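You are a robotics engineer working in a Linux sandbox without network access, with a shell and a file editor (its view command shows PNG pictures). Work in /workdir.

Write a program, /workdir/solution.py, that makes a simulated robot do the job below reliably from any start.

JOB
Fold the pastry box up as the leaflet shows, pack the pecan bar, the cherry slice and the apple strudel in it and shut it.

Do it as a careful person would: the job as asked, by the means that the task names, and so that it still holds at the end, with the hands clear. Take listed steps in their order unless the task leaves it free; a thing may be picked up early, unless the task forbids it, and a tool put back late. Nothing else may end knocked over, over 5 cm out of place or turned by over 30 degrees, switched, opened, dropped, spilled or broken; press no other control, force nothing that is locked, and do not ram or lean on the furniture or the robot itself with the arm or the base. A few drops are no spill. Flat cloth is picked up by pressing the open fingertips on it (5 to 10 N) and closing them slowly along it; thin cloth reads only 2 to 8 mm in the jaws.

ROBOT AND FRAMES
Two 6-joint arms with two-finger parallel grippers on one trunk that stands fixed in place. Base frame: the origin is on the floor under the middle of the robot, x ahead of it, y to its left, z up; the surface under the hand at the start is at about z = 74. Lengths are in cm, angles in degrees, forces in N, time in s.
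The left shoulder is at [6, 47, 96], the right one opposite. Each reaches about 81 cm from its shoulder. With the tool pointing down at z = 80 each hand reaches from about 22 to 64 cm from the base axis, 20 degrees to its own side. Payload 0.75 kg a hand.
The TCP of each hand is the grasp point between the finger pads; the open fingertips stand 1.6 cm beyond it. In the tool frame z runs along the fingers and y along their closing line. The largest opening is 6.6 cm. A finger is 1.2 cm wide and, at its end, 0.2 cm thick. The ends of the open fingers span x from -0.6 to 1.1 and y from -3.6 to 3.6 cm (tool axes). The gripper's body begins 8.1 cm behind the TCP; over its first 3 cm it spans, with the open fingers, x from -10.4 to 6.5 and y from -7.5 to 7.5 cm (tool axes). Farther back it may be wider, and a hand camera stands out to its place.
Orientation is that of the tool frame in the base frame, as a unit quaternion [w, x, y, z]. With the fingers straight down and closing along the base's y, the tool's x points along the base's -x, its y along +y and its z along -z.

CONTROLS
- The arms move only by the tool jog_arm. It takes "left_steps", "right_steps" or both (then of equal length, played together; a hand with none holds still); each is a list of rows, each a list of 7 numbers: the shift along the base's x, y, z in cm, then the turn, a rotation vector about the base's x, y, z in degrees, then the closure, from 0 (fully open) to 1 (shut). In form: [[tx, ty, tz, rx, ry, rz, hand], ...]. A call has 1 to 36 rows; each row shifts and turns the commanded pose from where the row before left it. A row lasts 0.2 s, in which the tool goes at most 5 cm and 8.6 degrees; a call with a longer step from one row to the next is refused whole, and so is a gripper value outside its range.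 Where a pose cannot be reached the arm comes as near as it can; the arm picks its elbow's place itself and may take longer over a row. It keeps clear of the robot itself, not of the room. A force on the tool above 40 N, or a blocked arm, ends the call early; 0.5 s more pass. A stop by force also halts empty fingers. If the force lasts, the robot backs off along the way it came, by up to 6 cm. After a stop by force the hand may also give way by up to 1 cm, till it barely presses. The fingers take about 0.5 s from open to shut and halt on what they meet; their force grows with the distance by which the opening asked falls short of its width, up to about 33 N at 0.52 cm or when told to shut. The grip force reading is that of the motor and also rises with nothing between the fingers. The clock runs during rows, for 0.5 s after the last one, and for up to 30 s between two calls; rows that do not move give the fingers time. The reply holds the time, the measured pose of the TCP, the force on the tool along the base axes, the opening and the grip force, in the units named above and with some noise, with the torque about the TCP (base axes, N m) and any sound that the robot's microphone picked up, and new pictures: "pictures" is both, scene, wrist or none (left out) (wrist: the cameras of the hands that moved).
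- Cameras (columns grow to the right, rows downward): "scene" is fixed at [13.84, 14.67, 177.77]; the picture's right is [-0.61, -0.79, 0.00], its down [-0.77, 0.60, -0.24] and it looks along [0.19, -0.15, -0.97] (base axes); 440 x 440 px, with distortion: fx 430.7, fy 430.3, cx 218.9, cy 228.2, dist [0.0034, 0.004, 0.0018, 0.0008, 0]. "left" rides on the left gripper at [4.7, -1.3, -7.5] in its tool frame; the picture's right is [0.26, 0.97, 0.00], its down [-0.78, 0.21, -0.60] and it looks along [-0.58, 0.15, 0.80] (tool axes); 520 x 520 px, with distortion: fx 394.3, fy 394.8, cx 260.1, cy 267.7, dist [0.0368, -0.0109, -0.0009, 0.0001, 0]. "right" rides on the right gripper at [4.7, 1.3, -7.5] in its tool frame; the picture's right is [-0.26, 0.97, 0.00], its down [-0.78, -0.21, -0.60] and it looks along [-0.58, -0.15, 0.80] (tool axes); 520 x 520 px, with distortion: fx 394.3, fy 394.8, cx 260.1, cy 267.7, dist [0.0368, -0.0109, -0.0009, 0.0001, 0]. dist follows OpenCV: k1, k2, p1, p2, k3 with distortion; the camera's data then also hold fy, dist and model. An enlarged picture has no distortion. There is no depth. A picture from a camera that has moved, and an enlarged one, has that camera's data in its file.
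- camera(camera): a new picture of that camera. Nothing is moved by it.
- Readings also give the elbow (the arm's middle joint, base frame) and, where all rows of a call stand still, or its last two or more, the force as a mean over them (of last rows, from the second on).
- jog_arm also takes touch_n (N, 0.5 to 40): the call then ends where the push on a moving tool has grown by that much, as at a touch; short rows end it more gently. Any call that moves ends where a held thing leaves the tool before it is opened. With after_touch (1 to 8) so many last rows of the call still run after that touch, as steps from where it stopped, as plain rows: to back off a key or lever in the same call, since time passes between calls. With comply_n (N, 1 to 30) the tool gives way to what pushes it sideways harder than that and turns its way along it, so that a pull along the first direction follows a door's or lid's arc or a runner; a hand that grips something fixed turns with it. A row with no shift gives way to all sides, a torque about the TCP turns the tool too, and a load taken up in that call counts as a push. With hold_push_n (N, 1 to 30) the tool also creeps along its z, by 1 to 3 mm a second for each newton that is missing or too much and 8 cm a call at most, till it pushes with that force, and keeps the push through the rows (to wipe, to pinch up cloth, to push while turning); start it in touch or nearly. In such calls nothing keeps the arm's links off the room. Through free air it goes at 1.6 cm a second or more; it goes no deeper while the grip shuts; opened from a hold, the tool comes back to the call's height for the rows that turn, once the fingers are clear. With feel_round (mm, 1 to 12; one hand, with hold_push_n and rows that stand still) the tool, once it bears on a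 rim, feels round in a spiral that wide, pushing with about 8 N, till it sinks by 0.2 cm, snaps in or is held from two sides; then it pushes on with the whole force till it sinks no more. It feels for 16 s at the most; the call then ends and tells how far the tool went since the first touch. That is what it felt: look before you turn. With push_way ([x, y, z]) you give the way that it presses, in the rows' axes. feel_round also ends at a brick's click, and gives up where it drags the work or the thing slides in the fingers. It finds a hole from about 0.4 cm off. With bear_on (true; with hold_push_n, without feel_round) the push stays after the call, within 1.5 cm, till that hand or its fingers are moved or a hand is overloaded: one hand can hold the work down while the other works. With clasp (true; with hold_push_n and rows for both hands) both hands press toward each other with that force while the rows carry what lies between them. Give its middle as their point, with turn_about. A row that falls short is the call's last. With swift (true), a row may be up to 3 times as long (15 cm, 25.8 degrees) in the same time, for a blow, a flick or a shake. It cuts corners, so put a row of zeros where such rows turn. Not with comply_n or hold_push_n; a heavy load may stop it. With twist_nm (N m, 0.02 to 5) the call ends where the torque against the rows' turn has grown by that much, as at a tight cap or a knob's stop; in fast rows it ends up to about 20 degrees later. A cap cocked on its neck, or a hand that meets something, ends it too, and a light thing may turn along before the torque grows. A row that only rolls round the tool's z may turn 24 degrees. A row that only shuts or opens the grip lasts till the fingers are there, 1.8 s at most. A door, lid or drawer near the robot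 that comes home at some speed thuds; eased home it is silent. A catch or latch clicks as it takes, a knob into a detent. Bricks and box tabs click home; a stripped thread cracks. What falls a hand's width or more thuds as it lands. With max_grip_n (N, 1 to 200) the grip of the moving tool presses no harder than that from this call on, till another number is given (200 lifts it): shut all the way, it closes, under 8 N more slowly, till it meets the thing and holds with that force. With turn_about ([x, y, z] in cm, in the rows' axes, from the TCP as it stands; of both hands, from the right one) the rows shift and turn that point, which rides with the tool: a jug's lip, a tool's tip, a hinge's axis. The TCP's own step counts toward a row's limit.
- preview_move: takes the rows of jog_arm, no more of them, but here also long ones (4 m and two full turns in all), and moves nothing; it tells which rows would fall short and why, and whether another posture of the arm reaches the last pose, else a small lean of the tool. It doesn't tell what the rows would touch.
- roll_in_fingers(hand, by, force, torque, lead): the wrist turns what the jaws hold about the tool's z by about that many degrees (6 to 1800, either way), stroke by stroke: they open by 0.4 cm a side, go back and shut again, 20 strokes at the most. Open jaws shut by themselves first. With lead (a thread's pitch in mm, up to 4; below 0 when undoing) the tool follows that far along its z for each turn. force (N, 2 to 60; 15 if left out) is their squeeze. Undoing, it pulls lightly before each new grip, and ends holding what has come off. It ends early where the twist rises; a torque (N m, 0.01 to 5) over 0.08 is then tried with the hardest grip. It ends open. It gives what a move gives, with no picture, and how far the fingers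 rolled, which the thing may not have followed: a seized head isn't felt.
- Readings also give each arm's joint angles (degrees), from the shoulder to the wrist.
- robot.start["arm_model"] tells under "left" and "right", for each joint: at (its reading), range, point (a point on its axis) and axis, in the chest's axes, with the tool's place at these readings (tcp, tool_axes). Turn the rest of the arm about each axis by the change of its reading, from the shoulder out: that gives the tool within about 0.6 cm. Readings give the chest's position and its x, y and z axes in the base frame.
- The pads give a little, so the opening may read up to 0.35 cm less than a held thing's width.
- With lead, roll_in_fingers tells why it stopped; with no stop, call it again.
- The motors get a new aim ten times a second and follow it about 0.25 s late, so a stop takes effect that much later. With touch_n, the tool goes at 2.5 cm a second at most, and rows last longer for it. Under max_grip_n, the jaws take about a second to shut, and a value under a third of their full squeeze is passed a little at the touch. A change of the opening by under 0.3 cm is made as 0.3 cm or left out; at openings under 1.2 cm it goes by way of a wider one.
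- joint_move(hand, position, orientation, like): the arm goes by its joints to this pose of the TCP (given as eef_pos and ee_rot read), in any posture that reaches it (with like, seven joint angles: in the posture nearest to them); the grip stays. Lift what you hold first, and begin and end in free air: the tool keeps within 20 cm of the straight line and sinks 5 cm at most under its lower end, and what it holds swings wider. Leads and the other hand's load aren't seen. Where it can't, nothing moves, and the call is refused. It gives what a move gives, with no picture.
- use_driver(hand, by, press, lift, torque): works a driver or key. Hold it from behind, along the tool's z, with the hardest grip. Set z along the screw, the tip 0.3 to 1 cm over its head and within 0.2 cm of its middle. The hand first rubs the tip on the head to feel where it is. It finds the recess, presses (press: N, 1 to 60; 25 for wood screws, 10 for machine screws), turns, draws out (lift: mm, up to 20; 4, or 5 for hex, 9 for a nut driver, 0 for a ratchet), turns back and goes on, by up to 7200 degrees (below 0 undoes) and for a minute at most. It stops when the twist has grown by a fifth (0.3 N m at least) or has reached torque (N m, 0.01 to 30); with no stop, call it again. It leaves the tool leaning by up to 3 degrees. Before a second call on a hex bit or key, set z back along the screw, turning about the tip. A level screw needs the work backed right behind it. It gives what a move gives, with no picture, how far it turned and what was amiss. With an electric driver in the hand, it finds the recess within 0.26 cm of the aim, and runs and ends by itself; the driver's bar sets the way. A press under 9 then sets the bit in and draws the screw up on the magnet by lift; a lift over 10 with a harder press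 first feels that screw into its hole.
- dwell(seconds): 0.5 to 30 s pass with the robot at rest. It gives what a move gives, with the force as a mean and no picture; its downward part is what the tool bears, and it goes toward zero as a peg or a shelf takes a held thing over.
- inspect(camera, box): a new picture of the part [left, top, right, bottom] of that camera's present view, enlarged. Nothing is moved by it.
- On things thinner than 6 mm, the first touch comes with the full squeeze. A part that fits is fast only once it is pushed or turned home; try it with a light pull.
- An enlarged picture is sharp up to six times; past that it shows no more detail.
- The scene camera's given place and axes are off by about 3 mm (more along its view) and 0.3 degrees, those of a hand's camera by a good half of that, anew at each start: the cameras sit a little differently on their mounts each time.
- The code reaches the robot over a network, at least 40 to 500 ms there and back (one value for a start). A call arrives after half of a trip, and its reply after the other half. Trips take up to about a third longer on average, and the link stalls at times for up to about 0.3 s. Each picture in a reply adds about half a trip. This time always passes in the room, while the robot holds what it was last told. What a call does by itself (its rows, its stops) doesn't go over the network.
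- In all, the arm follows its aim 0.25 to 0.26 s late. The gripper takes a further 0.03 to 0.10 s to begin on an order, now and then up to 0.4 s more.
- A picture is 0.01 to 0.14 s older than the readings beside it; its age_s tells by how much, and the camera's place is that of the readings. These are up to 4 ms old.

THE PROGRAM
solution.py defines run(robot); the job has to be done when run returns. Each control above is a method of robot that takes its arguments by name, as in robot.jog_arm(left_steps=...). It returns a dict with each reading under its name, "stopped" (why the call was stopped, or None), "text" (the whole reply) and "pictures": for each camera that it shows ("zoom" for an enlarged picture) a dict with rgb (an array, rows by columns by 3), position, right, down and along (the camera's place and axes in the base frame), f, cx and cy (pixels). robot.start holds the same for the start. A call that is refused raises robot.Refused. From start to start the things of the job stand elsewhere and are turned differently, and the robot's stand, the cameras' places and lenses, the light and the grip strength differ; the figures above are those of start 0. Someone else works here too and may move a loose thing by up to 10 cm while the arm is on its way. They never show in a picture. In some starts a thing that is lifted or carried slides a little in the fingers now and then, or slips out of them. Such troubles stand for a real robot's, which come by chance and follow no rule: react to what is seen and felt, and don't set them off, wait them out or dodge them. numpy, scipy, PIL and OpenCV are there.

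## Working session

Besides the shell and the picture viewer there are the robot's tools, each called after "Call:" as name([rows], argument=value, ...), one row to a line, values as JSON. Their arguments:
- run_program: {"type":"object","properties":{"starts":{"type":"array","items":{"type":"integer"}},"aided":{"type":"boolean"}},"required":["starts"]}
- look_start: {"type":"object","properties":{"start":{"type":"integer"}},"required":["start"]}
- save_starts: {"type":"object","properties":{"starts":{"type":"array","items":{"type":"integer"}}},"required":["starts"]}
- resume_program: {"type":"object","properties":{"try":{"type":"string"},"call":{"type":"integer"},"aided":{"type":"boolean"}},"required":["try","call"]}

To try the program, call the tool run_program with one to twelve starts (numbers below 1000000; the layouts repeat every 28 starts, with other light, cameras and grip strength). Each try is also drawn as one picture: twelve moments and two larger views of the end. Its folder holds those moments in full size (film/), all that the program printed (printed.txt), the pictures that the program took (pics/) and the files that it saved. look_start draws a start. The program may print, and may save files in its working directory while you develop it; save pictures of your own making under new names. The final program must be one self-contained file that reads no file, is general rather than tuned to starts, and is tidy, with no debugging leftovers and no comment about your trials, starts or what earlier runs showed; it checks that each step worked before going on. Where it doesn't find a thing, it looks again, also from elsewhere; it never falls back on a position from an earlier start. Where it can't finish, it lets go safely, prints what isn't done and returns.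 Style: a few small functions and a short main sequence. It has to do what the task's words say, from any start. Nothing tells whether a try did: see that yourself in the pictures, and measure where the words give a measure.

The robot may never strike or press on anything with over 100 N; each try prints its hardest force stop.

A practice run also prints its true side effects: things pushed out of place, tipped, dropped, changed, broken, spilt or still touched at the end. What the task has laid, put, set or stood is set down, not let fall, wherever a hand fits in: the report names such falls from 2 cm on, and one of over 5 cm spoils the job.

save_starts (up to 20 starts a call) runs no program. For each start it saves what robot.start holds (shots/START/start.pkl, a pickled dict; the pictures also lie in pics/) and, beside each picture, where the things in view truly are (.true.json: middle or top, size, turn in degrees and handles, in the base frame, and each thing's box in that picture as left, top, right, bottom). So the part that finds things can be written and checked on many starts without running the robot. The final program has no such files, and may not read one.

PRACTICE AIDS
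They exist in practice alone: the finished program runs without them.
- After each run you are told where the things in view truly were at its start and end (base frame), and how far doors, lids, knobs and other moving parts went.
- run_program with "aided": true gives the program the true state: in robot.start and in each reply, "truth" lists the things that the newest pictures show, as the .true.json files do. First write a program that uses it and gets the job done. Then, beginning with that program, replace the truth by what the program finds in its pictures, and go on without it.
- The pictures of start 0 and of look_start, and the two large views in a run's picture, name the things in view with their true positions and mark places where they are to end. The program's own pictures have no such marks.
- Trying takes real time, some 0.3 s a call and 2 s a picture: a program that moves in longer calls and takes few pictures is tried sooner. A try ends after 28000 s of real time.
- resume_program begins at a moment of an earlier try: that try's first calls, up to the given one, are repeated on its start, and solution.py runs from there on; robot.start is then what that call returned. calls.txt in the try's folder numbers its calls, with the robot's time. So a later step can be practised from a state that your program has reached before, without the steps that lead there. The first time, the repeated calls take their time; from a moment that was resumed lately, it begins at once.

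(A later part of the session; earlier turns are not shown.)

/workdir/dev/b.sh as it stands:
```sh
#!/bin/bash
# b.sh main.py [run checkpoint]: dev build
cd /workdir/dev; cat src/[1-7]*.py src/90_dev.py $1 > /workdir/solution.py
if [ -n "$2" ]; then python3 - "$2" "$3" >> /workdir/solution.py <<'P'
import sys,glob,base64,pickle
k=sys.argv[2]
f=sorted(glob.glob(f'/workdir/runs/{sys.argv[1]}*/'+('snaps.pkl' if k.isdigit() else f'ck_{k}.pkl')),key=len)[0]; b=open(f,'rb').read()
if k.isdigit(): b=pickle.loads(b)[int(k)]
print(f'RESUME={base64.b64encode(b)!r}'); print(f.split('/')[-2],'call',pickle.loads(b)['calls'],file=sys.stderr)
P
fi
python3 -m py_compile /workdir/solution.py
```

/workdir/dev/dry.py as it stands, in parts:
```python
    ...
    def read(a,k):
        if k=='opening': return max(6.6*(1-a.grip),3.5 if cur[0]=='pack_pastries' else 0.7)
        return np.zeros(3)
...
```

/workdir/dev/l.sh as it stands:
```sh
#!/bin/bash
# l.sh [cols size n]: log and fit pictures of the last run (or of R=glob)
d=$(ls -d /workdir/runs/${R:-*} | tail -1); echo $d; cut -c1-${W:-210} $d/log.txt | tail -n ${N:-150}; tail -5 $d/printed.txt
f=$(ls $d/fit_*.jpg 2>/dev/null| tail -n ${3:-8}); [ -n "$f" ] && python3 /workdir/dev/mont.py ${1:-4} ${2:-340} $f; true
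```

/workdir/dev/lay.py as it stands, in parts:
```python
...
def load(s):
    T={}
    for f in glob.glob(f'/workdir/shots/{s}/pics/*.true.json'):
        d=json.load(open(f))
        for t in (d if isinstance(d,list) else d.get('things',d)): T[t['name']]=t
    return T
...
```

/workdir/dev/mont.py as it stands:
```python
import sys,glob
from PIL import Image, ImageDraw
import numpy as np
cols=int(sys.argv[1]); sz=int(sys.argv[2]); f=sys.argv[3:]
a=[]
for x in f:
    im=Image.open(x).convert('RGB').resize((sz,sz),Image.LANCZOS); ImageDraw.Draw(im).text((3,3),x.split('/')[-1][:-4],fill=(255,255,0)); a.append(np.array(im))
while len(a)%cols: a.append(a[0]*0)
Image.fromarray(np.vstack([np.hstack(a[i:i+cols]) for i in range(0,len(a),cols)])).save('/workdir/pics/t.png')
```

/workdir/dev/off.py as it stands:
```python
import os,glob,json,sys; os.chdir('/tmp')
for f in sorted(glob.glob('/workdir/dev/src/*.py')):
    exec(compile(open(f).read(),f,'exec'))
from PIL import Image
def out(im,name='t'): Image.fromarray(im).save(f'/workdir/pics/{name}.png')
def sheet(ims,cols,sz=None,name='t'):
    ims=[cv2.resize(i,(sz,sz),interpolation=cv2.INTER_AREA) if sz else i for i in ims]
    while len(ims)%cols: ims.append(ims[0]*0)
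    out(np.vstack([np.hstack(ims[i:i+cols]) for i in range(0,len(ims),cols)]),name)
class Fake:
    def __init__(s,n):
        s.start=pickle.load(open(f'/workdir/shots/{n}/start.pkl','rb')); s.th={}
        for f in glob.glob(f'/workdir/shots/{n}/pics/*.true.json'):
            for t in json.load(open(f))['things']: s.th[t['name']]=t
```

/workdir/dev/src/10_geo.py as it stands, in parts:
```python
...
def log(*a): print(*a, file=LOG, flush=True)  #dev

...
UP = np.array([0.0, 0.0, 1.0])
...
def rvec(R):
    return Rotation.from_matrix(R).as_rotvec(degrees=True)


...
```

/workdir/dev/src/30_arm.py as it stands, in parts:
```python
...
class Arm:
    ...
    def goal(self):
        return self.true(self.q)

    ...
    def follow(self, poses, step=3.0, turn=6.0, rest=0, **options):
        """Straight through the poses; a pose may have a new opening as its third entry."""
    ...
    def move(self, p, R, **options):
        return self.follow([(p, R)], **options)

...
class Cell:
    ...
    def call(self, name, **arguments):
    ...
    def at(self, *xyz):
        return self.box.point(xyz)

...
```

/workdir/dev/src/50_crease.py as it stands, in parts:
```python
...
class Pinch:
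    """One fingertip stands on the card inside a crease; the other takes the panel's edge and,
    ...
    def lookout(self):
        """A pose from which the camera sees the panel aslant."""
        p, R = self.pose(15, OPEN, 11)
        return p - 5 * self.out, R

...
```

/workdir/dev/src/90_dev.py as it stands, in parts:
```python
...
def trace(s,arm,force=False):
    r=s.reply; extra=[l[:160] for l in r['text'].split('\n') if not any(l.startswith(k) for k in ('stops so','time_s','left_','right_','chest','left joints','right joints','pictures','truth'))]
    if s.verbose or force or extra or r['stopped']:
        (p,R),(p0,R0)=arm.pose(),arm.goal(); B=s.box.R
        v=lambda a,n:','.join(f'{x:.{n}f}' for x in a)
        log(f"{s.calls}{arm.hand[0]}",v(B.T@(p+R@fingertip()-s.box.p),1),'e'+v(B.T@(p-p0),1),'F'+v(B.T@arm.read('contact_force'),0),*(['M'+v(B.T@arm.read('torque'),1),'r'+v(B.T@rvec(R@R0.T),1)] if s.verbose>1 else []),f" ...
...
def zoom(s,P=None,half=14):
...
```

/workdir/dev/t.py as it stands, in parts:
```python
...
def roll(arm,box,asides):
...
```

```bash
cd /workdir/runs; for r in 075_start12 075_start3 075_start4; do echo $r; awk '/==== fold_front/,0' $r/log.txt | grep -vE '^ *[0-9]+[lr] ' | grep -E "look|expect" | sed -E 's/\[[-0-9, ]*\] step \[[^]]*\]//; s/(top|inner)=[0-9]+±[0-9]+\([0-9]+\) ?//g' | cut -c1-130 | paste -sd' ' | sed 's/   expect/\nexpect/g; s/  */ /g' ; done
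```

```text
075_start12
421 look28 q=0.61 190 err [-0.2 -0.2 0.3] 433 look29 q=0.63 197 err [-0.1 -0.3 -0.1] 437 look30 q=0.80 66 err [-0. -0.3 -0.1] 
expect flap 20 460 look31 q=0.81 61 err [-0.2 -0.2 -0.3] flap=13±4(15) 
expect flap 34 482 look32 q=0.77 97 err [ 0. -0.3 0.1] flap=36±4(37) 
expect flap 98 506 look33 q=0.68 82 err [-0. -0.3 0.1] flap=97±1(94) 510 look34 q=0.71 71 err [ 0. -0.2 0.1] flap=97±1(94) 
expect left wing 2 529 look35 q=0.70 69 err [-0.1 -0.2 0.2] flap=97±1(94) LW=-1±3(0) 
expect left wing 7 548 look36 q=0.71 71 err [-0.2 -0.1 -0.8] flap=97±1(94) LW=3±3(5) 
expect left wing 28 568 look37 q=0.73 70 err [-0.1 -0.2 -0.1] flap=97±0(94) LW=25±5(26) 
expect left wing 36 582 look38 q=0.69 96 err [ 0. -0.1 -0.2] flap=97±0(94) LW=35±4(39) 
expect left wing 86 606 look39 q=0.41 37 err [-3.4 1.2 0.7] back=-0±0(-3) lid=-0±0(-4) flap=97±0(94) LW=30±7(84) 
expect left wing 30 618 look40 q=0.57 49 err [ 1.6 -0.5 -0.2] flap=97±0(94) LW=28±6(84) 
expect left wing 28 629 look41 q=0.48 57 err [ 1.6 -0.5 -0.5] flap=97±0(94) LW=29±12(84) 
expect left wing 29 641 look42 q=0.57 56 err [ 1.5 -0.4 -0.3] flap=97±0(94) LW=30±12(84) 
expect left wing 30 652 look43 q=0.51 68 err [ 1.6 -0.5 -0.2] flap=97±0(94) LW=31±7(84) 
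expect left wing 91 675 look44 q=0.66 95 err [ 0.2 -0.2 0.3] flap=97±0(94)
075_start3
417 look28 q=0.65 198 err [-0.1 -0.2 0.6] 429 look29 q=0.63 189 err [ 0. -0.3 -0.2] 433 look30 q=0.78 63 err [ 0. -0.3 -0.1] 
expect flap 26 457 look31 q=0.80 61 err [-0. -0.3 0.1] flap=20±5(21) 
expect flap 33 477 look32 q=0.77 98 err [ 0. -0.4 0.2] flap=43±3(43) 
expect flap 98 500 look33 q=0.71 85 err [-0.1 -0.3 0.4] flap=98±1(95) 504 look34 q=0.73 71 err [ 0. -0.3 0.3] flap=98±1(95) 
expect left wing 2 522 look35 q=0.73 69 err [ 0. -0.3 0.2] flap=98±1(95) LW=-0±3(0) 
expect left wing 26 546 look36 q=0.73 66 err [-0. -0.3 0.1] flap=98±1(95) LW=22±5(21) 
expect left wing 40 562 look37 q=0.64 76 err [ 0.1 -0.3 0.1] flap=98±0(95) LW=42±3(42) 
expect left wing 86 584 look38 q=0.65 88 err [ 0. -0.3 0. ] flap=98±0(95) 588 look39 q=0.58 176 err [-0.1 -0.2 -0.3] flap=98±0(95) 
expect right wing 26 609 look40 q=0.61 182 err [-0. -0.1 -0.5] flap=98±0(95) RW=18±7(20) 
expect right wing 37 629 look41 q=0.60 181 err [-0.1 -0.1 0. ] flap=98±0(95) RW=15±5(40) 
expect right wing 15 646 look42 q=0.61 183 err [-0.1 -0.1 -0.8] flap=98±0(95) RW=12±4(40) 
expect right wing 12 661 look43 q=0.60 184 err [-0.2 -0.1 -0.7] flap=98±0(95) RW=12±4(40) 
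expect right wing 12 680 look44 q=0.60 180 err [-0.1 -0.1 -1. ] flap=98±0(95) RW=9±4(40) 
expect right wing 9 697 look45 q=0.60 180 err [-0.2 -0. -0.8] flap=98±0(95) RW=10±4(40) 
expect right wing 10 712 look46 q=0.60 181 err [-0.1 -0.1 -0.3] flap=98±0(95) RFE=88±1(90) RW=10±4(40) 
expect right wing 10 730 look47 q=0.61 187 err [-0.2 -0. -1. ] flap=98±0(95) RFE=88±1(90) RW=11±4(40) 
expect right wing 11 745 look48 q=0.60 183 err [-0.2 -0. -0.3] flap=98±0(95) RFE=88±1(90) RW=10±4(40) 
expect right wing 10 760 look49 q=0.61 186 err [-0.3 -0.1 -0.7] flap=98±0(95) RFE=88±1(90) RW=11±4(40)
075_start4
483 look31 q=0.64 198 err [-0.5 -0.1 0.3] 495 look32 q=0.61 187 err [-0.4 -0.1 0.3] 499 look33 q=0.77 64 err [-0.4 -0.1 0.4] 
expect flap 14 520 look34 q=0.79 62 err [-0.6 -0.1 0.1] flap=7±4(10) 
expect flap 30 541 look35 q=0.78 96 err [-0.5 -0.2 0.2] flap=31±4(30) 
expect flap 98 565 look36 q=0.69 82 err [-0.5 -0.2 0.3] flap=97±1(94) 569 look37 q=0.72 71 err [-0.5 -0.1 0.2] flap=97±1(94) 
expect left wing 2 586 look38 q=0.72 69 err [-0.5 -0.1 0.2] flap=97±1(93) LW=0±3(0) 
expect left wing 2 603 look39 q=0.72 69 err [-0.5 -0. -0.1] flap=97±1(93) LW=0±3(0) 
expect left wing 0 618 look40 q=0.71 69 err [-0.6 -0.1 -0.4] flap=97±0(93) LW=-0±3(0) 
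expect left wing 2 635 look41 q=0.72 70 err [-0.6 -0.1 -0.4] flap=97±0(93) LW=-0±3(0) 
expect left wing 2 652 look42 q=0.73 71 err [-0.6 -0.1 -0.4] flap=97±0(93) LW=-0±3(0) 
expect left wing 1 669 look43 q=0.72 70 err [-0.6 -0.1 -0.4] flap=97±0(93) LW=-0±3(0) 
expect left wing 2 687 look44 q=0.73 70 err [-0.5 -0.1 -0.5] flap=97±0(93) LW=-0±3(0) 
expect left wing 2 705 look45 q=0.72 72 err [-0.6 -0.1 -0.4] flap=97±0(93) LW=-0±3(0) 
expect left wing 2 722 look46 q=0.72 70 err [-0.5 -0.1 -0.4] flap=97±0(93) LW=-0±3(0) 
expect left wing 2 738 look47 q=0.72 69 err [-0.6 -0.1 -0.5] flap=97±0(93) LW=-0±3(0)
```

```bash
cd /workdir/runs; grep -E '^ *(5[7-9][0-9]|60[0-3])l' 075_start4/log.txt | cut -c1-120; echo; grep -E '^ *(58[3-9]|59[0-9]|60[0-9])l' 075_start12/log.txt | cut -c1-140; python3 ../dev/mont.py 3 400 075_start4/fit_0586.jpg 075_start12/fit_0582.jpg 075_start12/fit_0606.jpg 075_start12/fit_0618.jpg 075_start3/fit_0609.jpg 075_start3/fit_0629.jpg
```

```text
570l -8.9,23.0,0.9 e-0.1,0.0,-0.2 F0,1,3 w6.60/0   
571l -8.8,23.0,1.1 e0.0,-0.0,-0.1 F5,-4,-5 w6.60/0   
572l -8.9,23.1,0.3 e-0.1,0.1,-0.0 F-2,2,7 w6.57/0   
573l -8.9,23.1,0.3 e-0.1,0.1,-0.1 F-4,3,26 w6.57/0   
574l -8.8,23.1,0.2 e-0.0,0.1,-0.1 F2,-2,21 w6.54/0   
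575l -8.9,23.1,0.2 e-0.1,0.1,-0.1 F3,-3,15 w6.57/0   
576l -8.9,23.1,0.2 e-0.1,0.1,-0.1 F3,-4,12 w6.57/0   
577l -8.9,23.1,0.1 e-0.1,0.1,-0.1 F4,-3,13 w6.57/0   
578l -8.9,23.1,0.1 e-0.1,0.1,-0.0 F5,-3,15 w6.57/0   
579l -8.9,23.1,0.1 e-0.1,0.1,-0.1 F-8,2,13 w6.51/0   
580l -8.6,23.1,0.1 e-0.1,0.1,-0.1 F-12,4,27 w6.09/15   
581l -8.6,23.1,0.4 e-0.1,0.1,-0.1 F-13,4,26 w6.06/13  LW=10.2 
582l -7.9,23.2,0.6 e0.6,0.2,-0.2 F-3,-0,16 w4.11/0   
583l -8.7,23.1,0.8 e0.1,0.1,-0.1 F8,-5,3 w6.57/0   
584l -8.9,23.1,0.8 e0.0,0.1,-0.0 F6,-3,-4 w6.57/0   
585l -3.9,23.1,12.2 e-0.1,0.1,0.0 F-8,4,0 w6.57/0   
587l -8.8,23.0,1.2 e-0.0,-0.0,0.0 F1,-1,4 w6.57/0   
588l -9.0,23.1,0.3 e-0.2,0.1,-0.0 F-1,1,4 w6.57/0   
589l -8.9,23.1,0.3 e-0.1,0.1,-0.1 F-5,2,27 w6.51/0   
590l -8.9,23.1,0.2 e-0.1,0.1,-0.1 F1,-1,21 w6.51/0   
591l -8.9,23.1,0.2 e-0.1,0.1,-0.1 F3,-2,15 w6.54/0   
592l -8.9,23.1,0.2 e-0.1,0.1,-0.0 F2,-2,12 w6.54/0   
593l -8.9,23.1,0.1 e-0.1,0.1,-0.1 F3,-2,11 w6.54/0   
594l -8.9,23.1,0.1 e-0.1,0.1,-0.1 F3,-4,13 w6.54/0   
595l -8.9,23.1,0.1 e-0.1,0.1,0.0 F4,-3,13 w6.57/0   
596l -8.9,23.1,0.1 e-0.1,0.1,-0.1 F-8,2,10 w6.51/0   
597l -8.7,23.1,0.1 e-0.1,0.1,-0.1 F-13,5,29 w6.06/15   
598l -8.7,23.1,0.4 e-0.2,0.1,-0.1 F-15,5,30 w6.00/13  LW=10.6 
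599l -7.8,23.2,0.6 e0.6,0.2,-0.2 F-3,0,15 w3.96/0   
600l -8.6,23.1,0.8 e0.2,0.1,-0.0 F7,-5,3 w6.60/0   @42.5,3.1,0 
601l -8.9,23.1,0.8 e0.1,0.1,-0.0 F7,-3,-5 w6.60/0   
602l -3.9,23.1,12.1 e0.0,0.1,-0.0 F-8,4,-1 w6.60/0   

583l -8.8,22.9,1.1 e-0.1,-0.1,-0.0 F2,-0,3 w6.60/0   
584l -8.7,22.9,1.0 e-0.1,-0.1,-0.1 F-6,2,1 w6.60/0   
585l -8.6,22.9,1.2 e0.0,-0.1,0.1 F1,-1,-6 w6.60/0   
586l -8.7,22.9,0.3 e-0.0,-0.1,-0.0 F-7,1,6 w6.56/0   
587l -8.5,22.9,0.3 e0.1,-0.1,-0.1 F-5,1,26 w6.52/0   
588l -8.5,22.9,0.3 e0.2,-0.1,-0.0 F-12,2,23 w6.52/0   
589l -8.2,22.9,0.3 e0.4,-0.1,-0.1 F-6,1,20 w5.84/0 a1 ask5.9 goal2.8  
590l -7.9,22.9,0.3 e0.2,-0.1,-0.1 F-8,1,22 w5.28/4 a1 ask5.1 goal2.8 LW=45.4 
591l -7.7,22.9,0.3 e0.2,-0.1,-0.1 F-9,1,24 w4.80/3 a1 ask4.6 goal2.8 LW=55.0 
592l -7.4,22.9,0.3 e0.2,-0.1,-0.1 F-8,0,24 w4.16/4 a1 ask4.1 goal2.8 LW=66.3 
593l -7.1,22.9,0.3 e0.2,-0.1,-0.1 F-8,1,26 w3.60/3 a1 ask3.5 goal2.8 LW=75.0 
594l -6.8,22.9,0.3 e0.2,-0.1,-0.1 F-7,-0,24 w3.04/6 a1 ask2.9 goal2.8 LW=84.3 
595l -6.7,22.9,0.3 e0.0,-0.1,-0.0 F-9,-1,27 w2.92/9 a1 ask2.7 goal2.8 LW=88.8 
596l -6.7,22.9,0.4 e-0.0,-0.1,-0.0 F-12,1,25 w2.88/6 a8 ask2.6 goal2.7 LW=97.4 
597l -6.6,22.9,0.6 e0.1,-0.1,-0.0 F-10,0,23 w2.72/8 a15 ask2.5 goal2.6 LW=107.6 
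598l -6.4,22.9,0.8 e0.1,-0.1,-0.0 F-7,0,22 w2.52/6 a22 ask2.3 goal2.4 LW=116.2 
599l -6.2,22.9,0.8 e0.2,-0.1,-0.0 F-5,-1,21 w2.12/4 a29 ask2.0 goal2.1 LW=130.6 
600l -6.0,22.9,0.9 e0.1,-0.1,0.0 F-2,-2,23 w1.84/1 a36 ask1.7 goal1.8 LW=137.0 
601l -6.1,22.9,0.7 e-0.2,-0.1,-0.1 F-7,-0,24 w1.20/0 a43 ask1.3 goal1.4 LW=148.4 
602l -6.1,22.9,0.7 e-0.4,-0.1,0.1 F-9,-0,28 w1.20/0 a44 ask1.3 goal1.4 LW=150.0 
603l -7.9,22.9,2.6 e-0.2,-0.1,0.0 F6,-2,9 w6.48/0  LW=83.8 
604l -7.5,22.9,2.6 e-0.2,-0.1,0.0 F5,-1,0 w6.56/0   
605l -3.1,23.1,11.9 e0.0,0.1,-0.2 F12,-3,-2 w6.60/0  back=-2.8 lid=-4.2 @47.7,7.3,-9 z87.3 tilt45 
607l -8.7,23.1,1.3 e0.0,0.1,0.1 F2,-1,3 w6.60/0   @45.6,8.8,-7 
608l -8.8,23.1,1.0 e-0.1,0.1,-0.2 F-0,1,3 w6.60/0   
609l -8.8,23.0,0.9 e-0.1,0.0,-0.2 F2,-0,-6 w6.60/0   
```

View /workdir/pics/t.png

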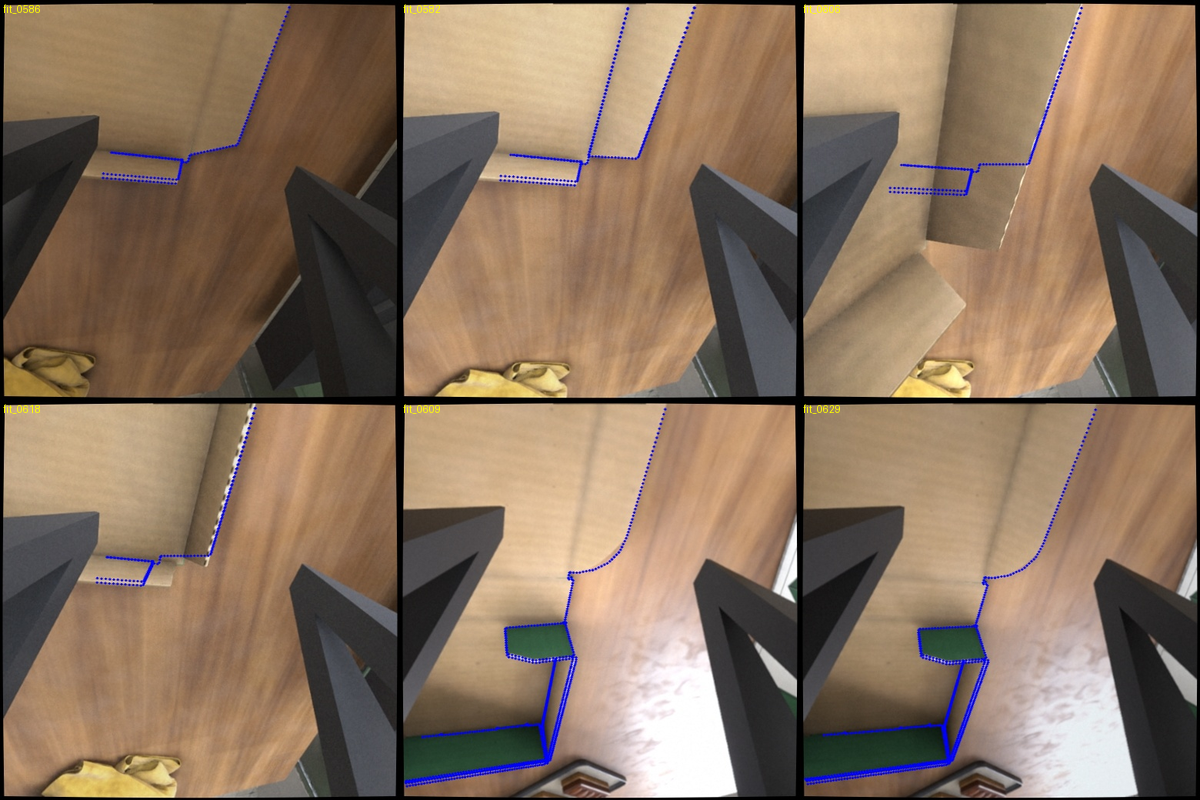

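```bash
cd /workdir/dev; cat > pry.py <<'E'
exec(open('/workdir/dev/off.py').read())
import re
def show(run,a,b,axis):
    r=pickle.load(open(f'/workdir/runs/{run}/replies.pkl','rb')); L={int(m[1]):l for l in open(f'/workdir/runs/{run}/log.txt') if (m:=re.match(r'(\d+)[lr] ',l))}
    R0=None
    for k in range(a,b+1):
        if k not in L: continue
        x=r[k]; R=Rotation.from_quat(np.roll(x['left_ee_rot'],-1)).as_matrix(); S=x['sent']['left'][1]
        if R0 is None: R0,S0=R,S
        print(k,'tilt read %.1f sent %.1f'%(rvec(R@R0.T)@axis,rvec(S@S0.T)@axis),'M %.2f'%(np.array(x['left_torque'])@axis),'z %.2f'%x['left_eef_pos'][2],' '.join(L[k].split()[3:])[:60])
    print()
a=sys.argv[1:]
for i in range(0,len(a),4): show(a[i],int(a[i+1]),int(a[i+2]),{'y':np.array([0,1,0.]),'-y':np.array([0,-1,0.]),'x':np.array([1,0,0.]),'-x':np.array([-1,0,0.])}[a[i+3]])
E
python3 pry.py 075_start4 572 582 y 075_start3 507 518 y 075_start3 525 543 y 075_start3 591 606 -y 075_start3 436 454 x
```

```text
572 tilt read 0.0 sent 0.0 M 0.06 z 76.06 F-2,2,7 w6.57/0
573 tilt read -0.3 sent 1.9 M -0.84 z 76.02 F-4,3,26 w6.57/0
574 tilt read -0.8 sent 0.6 M -0.50 z 76.00 F2,-2,21 w6.54/0
575 tilt read -1.6 sent -0.5 M -0.34 z 75.96 F3,-3,15 w6.57/0
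576 tilt read -2.3 sent -1.4 M -0.25 z 75.92 F3,-4,12 w6.57/0
577 tilt read -3.0 sent -2.1 M -0.28 z 75.87 F4,-3,13 w6.57/0
578 tilt read -3.6 sent -2.7 M 0.75 z 75.85 F5,-3,15 w6.57/0
579 tilt read -2.6 sent -2.6 M -0.55 z 75.88 F-8,2,13 w6.51/0
580 tilt read -2.6 sent -1.5 M -0.65 z 75.86 F-12,4,27 w6.09/15
581 tilt read 3.2 sent 4.4 M -0.98 z 76.19 F-13,4,26 w6.06/13 LW=10.2
582 tilt read 8.6 sent 10.1 M -0.49 z 76.32 F-3,-0,16 w4.11/0

507 tilt read 0.0 sent 0.0 M -0.11 z 76.85 F-0,-1,-7 w6.56/0
508 tilt read 0.0 sent 0.8 M -0.31 z 76.02 F-7,6,8 w6.50/0
509 tilt read -0.2 sent 2.6 M -0.92 z 75.96 F-5,4,28 w6.46/0
510 tilt read -0.6 sent 2.0 M -0.57 z 75.93 F2,-2,23 w6.50/0
511 tilt read -1.7 sent 0.9 M -0.37 z 75.87 F3,-3,15 w6.56/0
512 tilt read -2.2 sent 0.0 M -0.30 z 75.85 F4,-5,12 w6.56/0
513 tilt read -2.8 sent -0.7 M -0.31 z 75.82 F4,-4,12 w6.56/1
514 tilt read -3.6 sent -1.3 M 0.35 z 75.81 F5,-4,13 w6.56/0
515 tilt read -2.7 sent -1.1 M -0.53 z 75.83 F-7,2,14 w6.48/0
516 tilt read -2.7 sent -0.2 M -0.48 z 75.82 F-8,1,31 w6.08/15
517 tilt read 2.9 sent 5.6 M -1.02 z 76.11 F-13,6,32 w6.04/14 LW=9.9
518 tilt read 8.3 sent 11.1 M -0.51 z 76.20 F-2,1,16 w4.12/0

525 tilt read 0.0 sent 0.0 M 0.20 z 76.87 F6,-5,-5 w6.60/0
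526 tilt read 0.2 sent 0.5 M -0.16 z 76.85 F5,-4,-5 w6.60/0
527 tilt read 0.4 sent 1.2 M 0.02 z 76.00 F0,-0,8 w6.56/0
528 tilt read 0.2 sent 3.1 M -0.69 z 75.96 F1,-0,28 w6.54/0
529 tilt read -0.2 sent 1.9 M -0.53 z 75.94 F2,-1,22 w6.56/0
530 tilt read -1.1 sent 0.8 M -0.31 z 75.91 F4,-4,14 w6.60/0
531 tilt read -1.8 sent -0.1 M -0.25 z 75.87 F4,-4,11 w6.60/0
532 tilt read -2.2 sent -0.8 M -0.23 z 75.86 F4,-1,12 w6.60/0
533 tilt read -2.9 sent -1.5 M -0.29 z 75.81 F3,-3,13 w6.60/0
534 tilt read -3.3 sent -2.1 M 0.77 z 75.81 F5,-2,14 w6.58/0
535 tilt read -2.9 sent -2.0 M -0.52 z 75.81 F-7,3,12 w6.54/0
536 tilt read -2.7 sent -0.9 M -0.48 z 75.81 F-10,2,31 w6.22/14
537 tilt read 3.2 sent 4.9 M -1.03 z 76.10 F-13,5,28 w6.18/13 LW=10.7
538 tilt read 9.1 sent 10.6 M -0.78 z 76.37 F-11,3,26 w6.08/15 LW=20.9
539 tilt read 15.1 sent 16.4 M -0.70 z 76.61 F-10,3,25 w5.96/14 LW=31.4
540 tilt read 21.4 sent 22.2 M -0.48 z 76.76 F-12,3,25 w5.52/13 LW=41.0
541 tilt read 28.6 sent 28.1 M -0.10 z 76.78 F-12,2,23 w4.60/11 LW=45.4
542 tilt read 34.6 sent 34.0 M -0.23 z 76.70 F-16,4,26 w4.30/4 LW=49.0
543 tilt read 33.2 sent 33.3 M 0.02 z 77.32 F4,-4,10 w6.42/0 LW=21.3 @42.1,3.1,-1

591 tilt read 0.0 sent 0.0 M -0.13 z 76.07 F-9,4,3 w6.58/0
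592 tilt read -0.1 sent -3.2 M -1.01 z 75.97 F-0,0,24 w6.56/0
593 tilt read -0.6 sent -4.2 M -0.56 z 75.94 F-3,2,23 w6.50/0
594 tilt read -1.7 sent -4.9 M -0.45 z 75.84 F-4,1,22 w6.50/0
595 tilt read -2.2 sent -5.6 M -0.46 z 75.81 F-5,2,23 w6.50/0
596 tilt read -2.7 sent -6.3 M -0.59 z 75.79 F-5,2,25 w6.52/0
597 tilt read -3.6 sent -7.0 M 0.20 z 75.74 F-6,1,23 w6.52/0
598 tilt read -2.8 sent -6.1 M -0.69 z 75.79 F14,-3,16 w6.44/0
599 tilt read -2.6 sent -6.7 M -0.51 z 75.83 F11,-2,20 w5.80/15
600 tilt read 3.3 sent -1.1 M -0.93 z 76.17 F16,-4,21 w5.76/13 RW=11.1
601 tilt read 8.7 sent 4.5 M -0.97 z 76.46 F14,-3,23 w5.68/14 RW=19.9
602 tilt read 15.1 sent 10.2 M -0.75 z 76.78 F13,-4,24 w5.56/14 RW=30.2
603 tilt read 20.6 sent 16.1 M -0.61 z 76.97 F11,-3,24 w5.40/14 RW=39.3
604 tilt read 26.2 sent 21.9 M -0.16 z 77.02 F13,-3,19 w4.68/9 RW=42.3
605 tilt read 31.4 sent 27.3 M 0.02 z 76.73 F11,-4,16 w3.62/0 RW=19.5 @41.6,2.5,-3
606 tilt read 31.5 sent 31.0 M -0.20 z 77.60 F-6,3,9 w6.50/0

436 tilt read 0.0 sent 0.0 M 0.02 z 76.86 F0,0,-5 w6.60/0
437 tilt read -0.2 sent 0.1 M 0.05 z 76.90 F9,-2,-4 w6.60/0
438 tilt read -0.1 sent 0.6 M 0.04 z 76.10 F1,-0,4 w6.60/0
439 tilt read -0.2 sent 1.4 M -0.68 z 75.95 F0,0,26 w6.56/0
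440 tilt read -1.0 sent 0.5 M -0.55 z 75.90 F1,1,23 w6.60/0
441 tilt read -1.6 sent -0.2 M -0.81 z 75.85 F2,1,27 w6.56/0
442 tilt read -2.2 sent -0.9 M -0.78 z 75.82 F3,-0,24 w6.56/0
443 tilt read -3.1 sent -1.5 M -0.61 z 75.77 F5,-0,21 w6.60/0
444 tilt read -3.4 sent -2.2 M -0.12 z 75.75 F5,-1,22 w6.60/0
445 tilt read -4.0 sent -2.9 M 0.98 z 75.80 F2,-0,25 w6.58/0
446 tilt read -3.6 sent -2.5 M 0.26 z 75.79 F-0,5,19 w6.60/0
447 tilt read -3.6 sent -2.4 M -0.19 z 75.76 F-2,7,25 w6.36/14
448 tilt read 1.9 sent 3.4 M -0.83 z 76.07 F-6,9,25 w6.32/13 flap=10.0
449 tilt read 7.8 sent 9.1 M -0.77 z 76.38 F-6,9,26 w6.22/14 flap=20.6
450 tilt read 13.8 sent 14.8 M -0.58 z 76.66 F-4,8,24 w6.08/15 flap=31.3
451 tilt read 20.5 sent 20.6 M -0.08 z 76.80 F1,7,22 w5.28/12 flap=39.2
452 tilt read 26.1 sent 26.4 M -0.23 z 76.78 F-3,13,24 w4.52/12 flap=41.6
453 tilt read 32.7 sent 32.2 M -0.17 z 76.83 F-5,14,27 w4.38/9 flap=50.0
454 tilt read 31.9 sent 31.9 M -0.22 z 77.39 F4,1,7 w6.40/0 flap=21.0 @41.4,3.6,0
```

```bash
cd /workdir/dev; cat > m1.py <<'E'
def main(cell):
    cell.verbose=1; arm=cell.left
    def pic():
        r=cell.call('camera',camera='left'); cv2.imwrite(f'fit_{cell.calls:04d}.jpg',r['pictures']['left']['rgb'][...,::-1]); cell.zoom(cell.at(-6,23,3),12); cell.trace(arm)
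    pic()
    p,R=arm.goal()
    for z in (1,3,6):
        arm.move(p+z*UP,R,step=3); pic()
E
./b.sh m1.py 075_start12 604
```

```text
075_start12 call 604
```

Call:
resume_program(try="075_start12", call=604, aided=true)

```text
start 12: the program ran to its end; ended at 1215 s after 12 calls; force stops 0; side effects: none; picture: runs/076_start12/film.png
truly, at the start (base frame, cm): pastry box middle [46.0, 18.5, 74.1], turned -2.0 degrees; pecan bar middle [42.7, -21.4, 75.6], turned 134.0 degrees; pastry box inside top [46.0, 18.6, 74.3], turned -2.0 degrees; cherry slice middle [37.5, -16.1, 75.5], turned 134.0 degrees; apple strudel middle [32.4, -10.8, 75.8], turned 132.0 degrees; baking tray middle [37.5, -16.1, 74.5], turned 134.0 degrees; pastry box left side middle [35.3, 18.9, 74.1], turned to 0.0 degrees (shut 90.0, open 0.0); pastry box left front ear middle [34.9, 7.5, 74.1], turned to -0.0 degrees (shut 90.0, open 0.0); pastry box front wall middle [45.5, 7.3, 74.1], turned to -0.0 degrees (shut 90.0, open 0.0); pastry box wall top middle [45.4, 4.7, 74.1], turned to -0.0 degrees (shut 90.0, open 0.0); pastry box left back ear middle [35.8, 30.0, 74.1], turned to 0.0 degrees (shut 90.0, open 0.0); pastry box inner wall middle [45.3, 2.2, 74.1], turned to -0.0 degrees (shut 90.0, open 0.0); pastry box back wall middle [46.4, 29.6, 74.1], turned to -0.0 degrees (shut 90.0, open 0.0); pastry box right side middle [56.6, 18.0, 74.1], turned to 0.0 degrees (shut 90.0, open 0.0); pastry box right front ear middle [56.2, 6.6, 74.1], turned to -0.0 degrees (shut 90.0, open 0.0); pastry box left lid wing middle [37.2, 41.0, 74.1], turned to 0.0 degrees (shut 90.0, open 0.0)
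truly, at the end (base frame, cm): pastry box middle [42.6, 7.7, 74.2], turned -9.0 degrees; pecan bar middle [42.7, -21.4, 75.6], turned 134.0 degrees; pastry box inside top [42.6, 7.9, 74.3], turned -9.0 degrees; cherry slice middle [37.5, -16.1, 75.5], turned 134.0 degrees; apple strudel middle [32.4, -10.8, 75.8], turned 132.0 degrees; pastry box left lid wing middle [38.1, 30.9, 75.9], turned to 83.8 degrees (shut 90.0, open 0.0); pastry box lid middle [46.1, 29.3, 74.1], turned to 0.0 degrees (shut 90.0, open 0.0); pastry box lid flap middle [47.4, 37.4, 76.0], turned to 93.9 degrees (shut 90.0, open 0.0); pastry box left back ear middle [38.1, 16.9, 76.4], turned to 94.2 degrees (shut 90.0, open 0.0); pastry box back wall middle [44.4, 18.8, 74.2], turned to -0.0 degrees (shut 90.0, open 0.0); pastry box right lid wing middle [55.7, 28.0, 74.2], turned to 0.1 degrees (shut 90.0, open 0.0); pastry box right back ear middle [49.8, 15.1, 76.5], turned to 93.3 degrees (shut 90.0, open 0.0); pastry box left side middle [34.3, 9.1, 76.4], turned to 88.9 degrees (shut 90.0, open 0.0); pastry box right side middle [51.0, 6.4, 76.4], turned to 88.7 degrees (shut 90.0, open 0.0); box leaflet middle [71.2, 19.7, 87.3], turned -98.0 degrees; pastry box wall top middle [41.2, -0.8, 78.7], turned to 77.8 degrees (shut 90.0, open 0.0)
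truly, parts that move: pastry box left side turns from 90 (shut) to 0 (open) degrees: 0 at the start, 0 to 136.7 on the way, 88.9 at the end; pastry box left front ear turns from 90 (shut) to 0 (open) degrees: -0 at the start, -4.4 to 172 on the way, 89.6 at the end; pastry box front wall turns from 90 (shut) to 0 (open) degrees: -0 at the start, -0.1 to 90.7 on the way, 89.5 at the end; pastry box wall top turns from 90 (shut) to 0 (open) degrees: -0 at the start, -0 to 79.7 on the way, 77.8 at the end; pastry box left back ear turns from 90 (shut) to 0 (open) degrees: 0 at the start, -4.4 to 172 on the way, 94.2 at the end; pastry box inner wall turns from 90 (shut) to 0 (open) degrees: -0 at the start, -0 to 128.1 on the way, 101.1 at the end; pastry box back wall turns from 90 (shut) to 0 (open) degrees: -0 at the start, -1.4 to 0.1 on the way, -0 at the end; pastry box right side turns from 90 (shut) to 0 (open) degrees: 0 at the start, 0 to 134.6 on the way, 88.7 at the end
```

```bash
cd /workdir/dev; ./l.sh 4 340 8
```

```text
/workdir/runs/076_start12
607l -7.5,23.0,2.6 e-0.2,-0.1,0.0 F5,-2,1 w6.56/0  front=89.5 top=77.8 inner=101.1 flap=93.9 left=88.9 LFE=89.6 LBE=94.2 LW=83.8 right=88.7 RFE=89.6 RBE=93.3 @42.6,7.7,-9  4.48 times; it has an f, cx and cy of 
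608l -7.5,23.0,3.3 e-0.2,-0.1,-0.3 F10,-2,-6 w6.60/0   
610l -7.5,23.0,3.3 e-0.2,-0.1,-0.3 F10,-2,-6 w6.60/0    4.48 times; it has an f, cx and cy of its own
611l -7.7,23.0,5.2 e-0.3,-0.1,-0.4 F3,-0,-5 w6.60/0   
613l -7.7,23.0,5.2 e-0.3,-0.1,-0.4 F3,-0,-5 w6.60/0    4.48 times; it has an f, cx and cy of its own
614l -7.5,23.0,8.2 e-0.2,-0.1,-0.4 F2,0,-6 w6.60/0   
616l -7.5,23.0,8.2 e-0.2,-0.1,-0.4 F2,0,-6 w6.60/0    4.48 times; it has an f, cx and cy of its own
==== end call 616 t 1214.0 front=89.5 top=77.8 inner=101.1 flap=93.9 left=88.9 LFE=89.6 LBE=94.2 LW=83.8 right=88.7 RFE=89.6 RBE=93.3 @42.6,7.7,-9
```

View /workdir/pics/t.png

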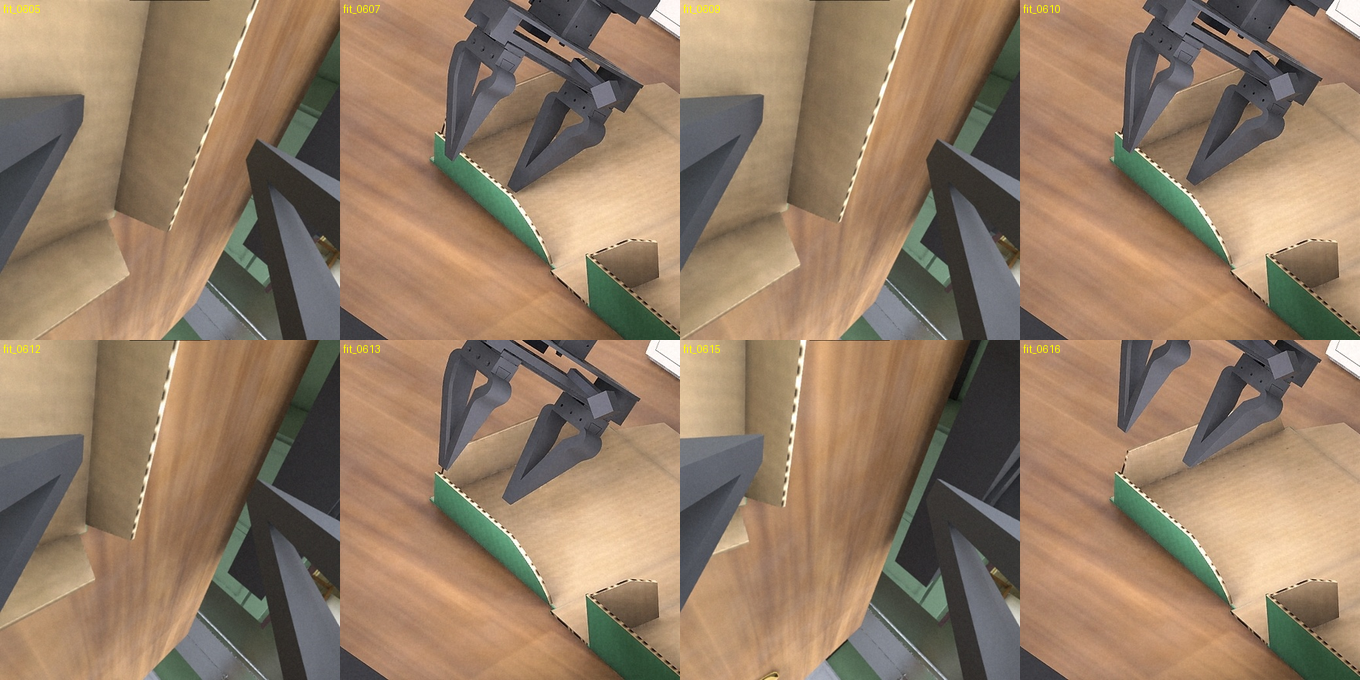

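```bash
cd /workdir/dev; cat > m1.py <<'E'
def main(cell):
    cell.verbose=1; arm=cell.left
    def pic():
        r=cell.call('camera',camera='left'); cv2.imwrite(f'fit_{cell.calls:04d}.jpg',r['pictures']['left']['rgb'][...,::-1]); cell.zoom(cell.at(-6,20,8),18); cell.trace(arm)
    p,R=arm.goal()
    log(arm.load, R)
    pinch=Pinch(cell,arm,'left wing',23,3.7)
    arm.follow([(p+6*UP,R),pinch.lookout()]); pic()
E
./b.sh m1.py 075_start12 604; sed -n '600,608p' ../runs/075_start12/calls.txt | cut -c1-400
```

```text
600 1197.8 s jog_arm
601 1199.8 s jog_arm
602 1201.4 s jog_arm
603 1204.8 s jog_arm
604 1206.5 s jog_arm
605 1208.9 s jog_arm
606 1209.2 s camera
607 1212.6 s jog_arm
608 1213.8 s jog_arm075_start12 call 604
```

Call:
resume_program(try="075_start12", call=604, aided=true)

```text
start 12: the program ran to its end; ended at 1211 s after 4 calls; force stops 0; side effects: bake box lid is still touched; picture: runs/077_start12/film.png
truly, at the start (base frame, cm): pastry box middle [46.0, 18.5, 74.1], turned -2.0 degrees; pecan bar middle [42.7, -21.4, 75.6], turned 134.0 degrees; pastry box inside top [46.0, 18.6, 74.3], turned -2.0 degrees; cherry slice middle [37.5, -16.1, 75.5], turned 134.0 degrees; apple strudel middle [32.4, -10.8, 75.8], turned 132.0 degrees; baking tray middle [37.5, -16.1, 74.5], turned 134.0 degrees; pastry box left side middle [35.3, 18.9, 74.1], turned to 0.0 degrees (shut 90.0, open 0.0); pastry box left front ear middle [34.9, 7.5, 74.1], turned to -0.0 degrees (shut 90.0, open 0.0); pastry box front wall middle [45.5, 7.3, 74.1], turned to -0.0 degrees (shut 90.0, open 0.0); pastry box wall top middle [45.4, 4.7, 74.1], turned to -0.0 degrees (shut 90.0, open 0.0); pastry box left back ear middle [35.8, 30.0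, 74.1], turned to 0.0 degrees (shut 90.0, open 0.0); pastry box inner wall middle [45.3, 2.2, 74.1], turned to -0.0 degrees (shut 90.0, open 0.0); pastry box back wall middle [46.4, 29.6, 74.1], turned to -0.0 degrees (shut 90.0, open 0.0); pastry box right side middle [56.6, 18.0, 74.1], turned to 0.0 degrees (shut 90.0, open 0.0); pastry box right front ear middle [56.2, 6.6, 74.1], turned to -0.0 degrees (shut 90.0, open 0.0); pastry box left lid wing middle [37.2, 41.0, 74.1], turned to 0.0 degrees (shut 90.0, open 0.0)
truly, at the end (base frame, cm): pastry box middle [47.3, 7.2, 87.5], turned -9.0 degrees; pecan bar middle [42.7, -21.4, 75.6], turned 134.0 degrees; pastry box inside top [47.2, 7.4, 87.7], turned -9.0 degrees; cherry slice middle [37.5, -16.1, 75.5], turned 134.0 degrees; apple strudel middle [32.4, -10.8, 75.8], turned 132.0 degrees; pastry box left lid wing middle [42.6, 30.2, 84.3], turned to 83.6 degrees (shut 90.0, open 0.0); pastry box lid middle [49.5, 28.8, 88.9], turned to -4.3 degrees (shut 90.0, open 0.0); pastry box lid flap middle [49.4, 37.2, 90.3], turned to 93.9 degrees (shut 90.0, open 0.0); pastry box back wall middle [48.1, 18.3, 88.6], turned to -2.6 degrees (shut 90.0, open 0.0); pastry box left back ear middle [42.1, 16.1, 85.8], turned to 94.2 degrees (shut 90.0, open 0.0); pastry box right lid wing middle [56.3, 28.0, 95.7], turned to 0.1 degrees (shut 90.0, open 0.0); pastry box right back ear middle [50.3, 14.8, 94.2], turned to 93.3 degrees (shut 90.0, open 0.0); pastry box left side middle [39.8, 8.1, 83.2], turned to 88.9 degrees (shut 90.0, open 0.0); pastry box right side middle [51.6, 6.2, 95.1], turned to 88.7 degrees (shut 90.0, open 0.0); box leaflet middle [71.2, 19.7, 87.3], turned -98.0 degrees; pastry box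 wall top middle [43.5, -1.5, 89.9], turned to 77.8 degrees (shut 90.0, open 0.0)
truly, parts that move: pastry box left side turns from 90 (shut) to 0 (open) degrees: 0 at the start, 0 to 88.9 on the way, 88.9 at the end; pastry box left front ear turns from 90 (shut) to 0 (open) degrees: -0 at the start, -0 to -0 on the way, -0 at the end; pastry box front wall turns from 90 (shut) to 0 (open) degrees: -0 at the start, -0 to 89.5 on the way, 89.5 at the end; pastry box wall top turns from 90 (shut) to 0 (open) degrees: -0 at the start, -0 to 77.8 on the way, 77.8 at the end; pastry box left back ear turns from 90 (shut) to 0 (open) degrees: 0 at the start, 0 to 94.2 on the way, 94.2 at the end; pastry box inner wall turns from 90 (shut) to 0 (open) degrees: -0 at the start, -0 to -0 on the way, -0 at the end; pastry box back wall turns from 90 (shut) to 0 (open) degrees: -0 at the start, -2.6 to -0 on the way, -2.6 at the end; pastry box right side turns from 90 (shut) to 0 (open) degrees: 0 at the start, 0 to 88.7 on the way, 88.7 at the end
```

```bash
cd /workdir/dev; ./l.sh 2 500 8
```

```text
/workdir/runs/077_start12
[0. 0. 0.] [[-0.16 -0.71 -0.69]
 [-0.99  0.12  0.11]
 [-0.    0.69 -0.72]]
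605l -3.5,23.0,11.9 e0.1,0.0,-0.2 F11,-2,-2 w6.60/0  front=89.5 top=77.8 inner=101.1 back=-2.6 lid=-4.3 flap=93.9 left=88.9 LFE=89.6 LBE=94.2 LW=83.6 right=88.7 RFE=89.6 RBE=93.3 @47.3,7.2,-9 z87.5 tilt45 
608l -3.5,23.0,11.9 e0.1,0.0,-0.2 F11,-2,-2 w6.60/0   z87.5 tilt46  2.91 times; it has an f, cx and cy of its own
==== end call 608 t 1209.0 front=89.5 top=77.8 inner=101.1 back=-2.6 lid=-4.3 flap=93.9 left=88.9 LFE=89.6 LBE=94.2 LW=83.6 right=88.7 RFE=89.6 RBE=93.3 @47.3,7.2,-9 z87.5 tilt46
```

View /workdir/pics/t.png

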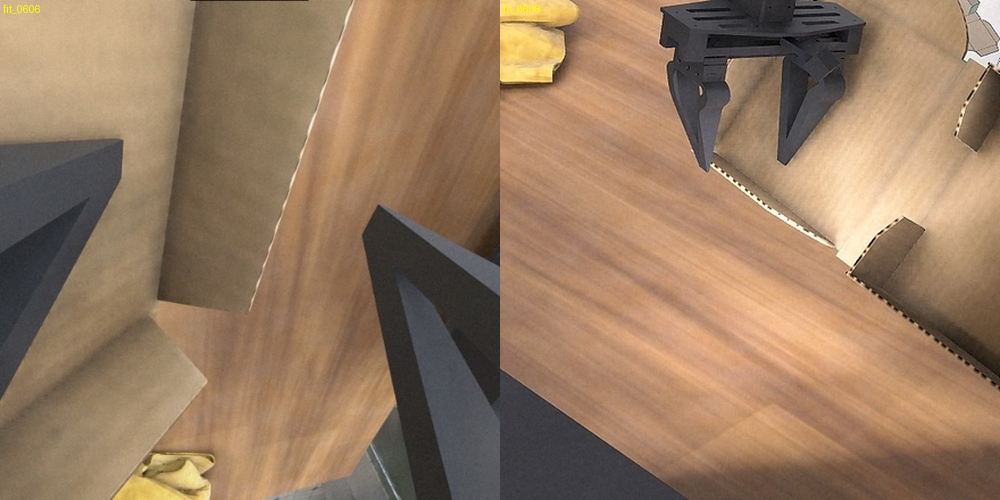

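```bash
cd /workdir/dev; cat > m1.py <<'E'
def main(cell):
    cell.verbose=1; arm=cell.left
    def pic():
        r=cell.call('camera',camera='left'); cv2.imwrite(f'fit_{cell.calls:04d}.jpg',r['pictures']['left']['rgb'][...,::-1]); cell.zoom(cell.at(-6,23,6),12); cell.trace(arm)
    p,R=arm.goal()
    pinch=Pinch(cell,arm,'left wing',23,3.7)
    arm.follow([(p+6*UP,R)]); pic()
    arm.follow([pinch.lookout()]); pic()
E
./b.sh m1.py 075_start12 604
```

```text
075_start12 call 604
```

Call:
resume_program(try="075_start12", call=604, aided=true)

```text
start 12: the program ran to its end; ended at 1213 s after 7 calls; force stops 0; side effects: bake box lid is still touched; picture: runs/078_start12/film.png
truly, at the start (base frame, cm): pastry box middle [46.0, 18.5, 74.1], turned -2.0 degrees; pecan bar middle [42.7, -21.4, 75.6], turned 134.0 degrees; pastry box inside top [46.0, 18.6, 74.3], turned -2.0 degrees; cherry slice middle [37.5, -16.1, 75.5], turned 134.0 degrees; apple strudel middle [32.4, -10.8, 75.8], turned 132.0 degrees; baking tray middle [37.5, -16.1, 74.5], turned 134.0 degrees; pastry box left side middle [35.3, 18.9, 74.1], turned to 0.0 degrees (shut 90.0, open 0.0); pastry box left front ear middle [34.9, 7.5, 74.1], turned to -0.0 degrees (shut 90.0, open 0.0); pastry box front wall middle [45.5, 7.3, 74.1], turned to -0.0 degrees (shut 90.0, open 0.0); pastry box wall top middle [45.4, 4.7, 74.1], turned to -0.0 degrees (shut 90.0, open 0.0); pastry box left back ear middle [35.8, 30.0, 74.1], turned to 0.0 degrees (shut 90.0, open 0.0); pastry box inner wall middle [45.3, 2.2, 74.1], turned to -0.0 degrees (shut 90.0, open 0.0); pastry box back wall middle [46.4, 29.6, 74.1], turned to -0.0 degrees (shut 90.0, open 0.0); pastry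 box right side middle [56.6, 18.0, 74.1], turned to 0.0 degrees (shut 90.0, open 0.0); pastry box right front ear middle [56.2, 6.6, 74.1], turned to -0.0 degrees (shut 90.0, open 0.0); pastry box left lid wing middle [37.2, 41.0, 74.1], turned to 0.0 degrees (shut 90.0, open 0.0)
truly, at the end (base frame, cm): pastry box middle [47.6, 7.3, 87.3], turned -9.0 degrees; pecan bar middle [42.7, -21.4, 75.6], turned 134.0 degrees; pastry box inside top [47.5, 7.5, 87.5], turned -9.0 degrees; cherry slice middle [37.5, -16.1, 75.5], turned 134.0 degrees; apple strudel middle [32.4, -10.8, 75.8], turned 132.0 degrees; pastry box left lid wing middle [42.6, 30.3, 84.3], turned to 83.6 degrees (shut 90.0, open 0.0); pastry box lid middle [49.5, 29.0, 88.8], turned to -4.8 degrees (shut 90.0, open 0.0); pastry box lid flap middle [49.4, 37.3, 90.2], turned to 93.9 degrees (shut 90.0, open 0.0); pastry box back wall middle [48.1, 18.4, 88.5], turned to -3.3 degrees (shut 90.0, open 0.0); pastry box left back ear middle [42.1, 16.2, 85.7], turned to 94.2 degrees (shut 90.0, open 0.0); pastry box right lid wing middle [56.3, 28.2, 95.7], turned to 0.1 degrees (shut 90.0, open 0.0); pastry box right back ear middle [50.4, 14.9, 94.1], turned to 93.3 degrees (shut 90.0, open 0.0); pastry box left side middle [40.0, 8.1, 83.0], turned to 88.9 degrees (shut 90.0, open 0.0); pastry box right side middle [51.9, 6.3, 94.9], turned to 88.7 degrees (shut 90.0, open 0.0); box leaflet middle [71.2, 19.7, 87.3], turned -98.0 degrees; pastry box wall top middle [43.9, -1.5, 89.5], turned to 77.8 degrees (shut 90.0, open 0.0)
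truly, parts that move: pastry box left side turns from 90 (shut) to 0 (open) degrees: 0 at the start, 0 to 88.9 on the way, 88.9 at the end; pastry box left front ear turns from 90 (shut) to 0 (open) degrees: -0 at the start, -0 to -0 on the way, -0 at the end; pastry box front wall turns from 90 (shut) to 0 (open) degrees: -0 at the start, -0 to 89.5 on the way, 89.5 at the end; pastry box wall top turns from 90 (shut) to 0 (open) degrees: -0 at the start, -0 to 77.8 on the way, 77.8 at the end; pastry box left back ear turns from 90 (shut) to 0 (open) degrees: 0 at the start, 0 to 94.2 on the way, 94.2 at the end; pastry box inner wall turns from 90 (shut) to 0 (open) degrees: -0 at the start, -0 to -0 on the way, -0 at the end; pastry box back wall turns from 90 (shut) to 0 (open) degrees: -0 at the start, -3.3 to -0 on the way, -3.3 at the end; pastry box right side turns from 90 (shut) to 0 (open) degrees: 0 at the start, 0 to 88.7 on the way, 88.7 at the end
```

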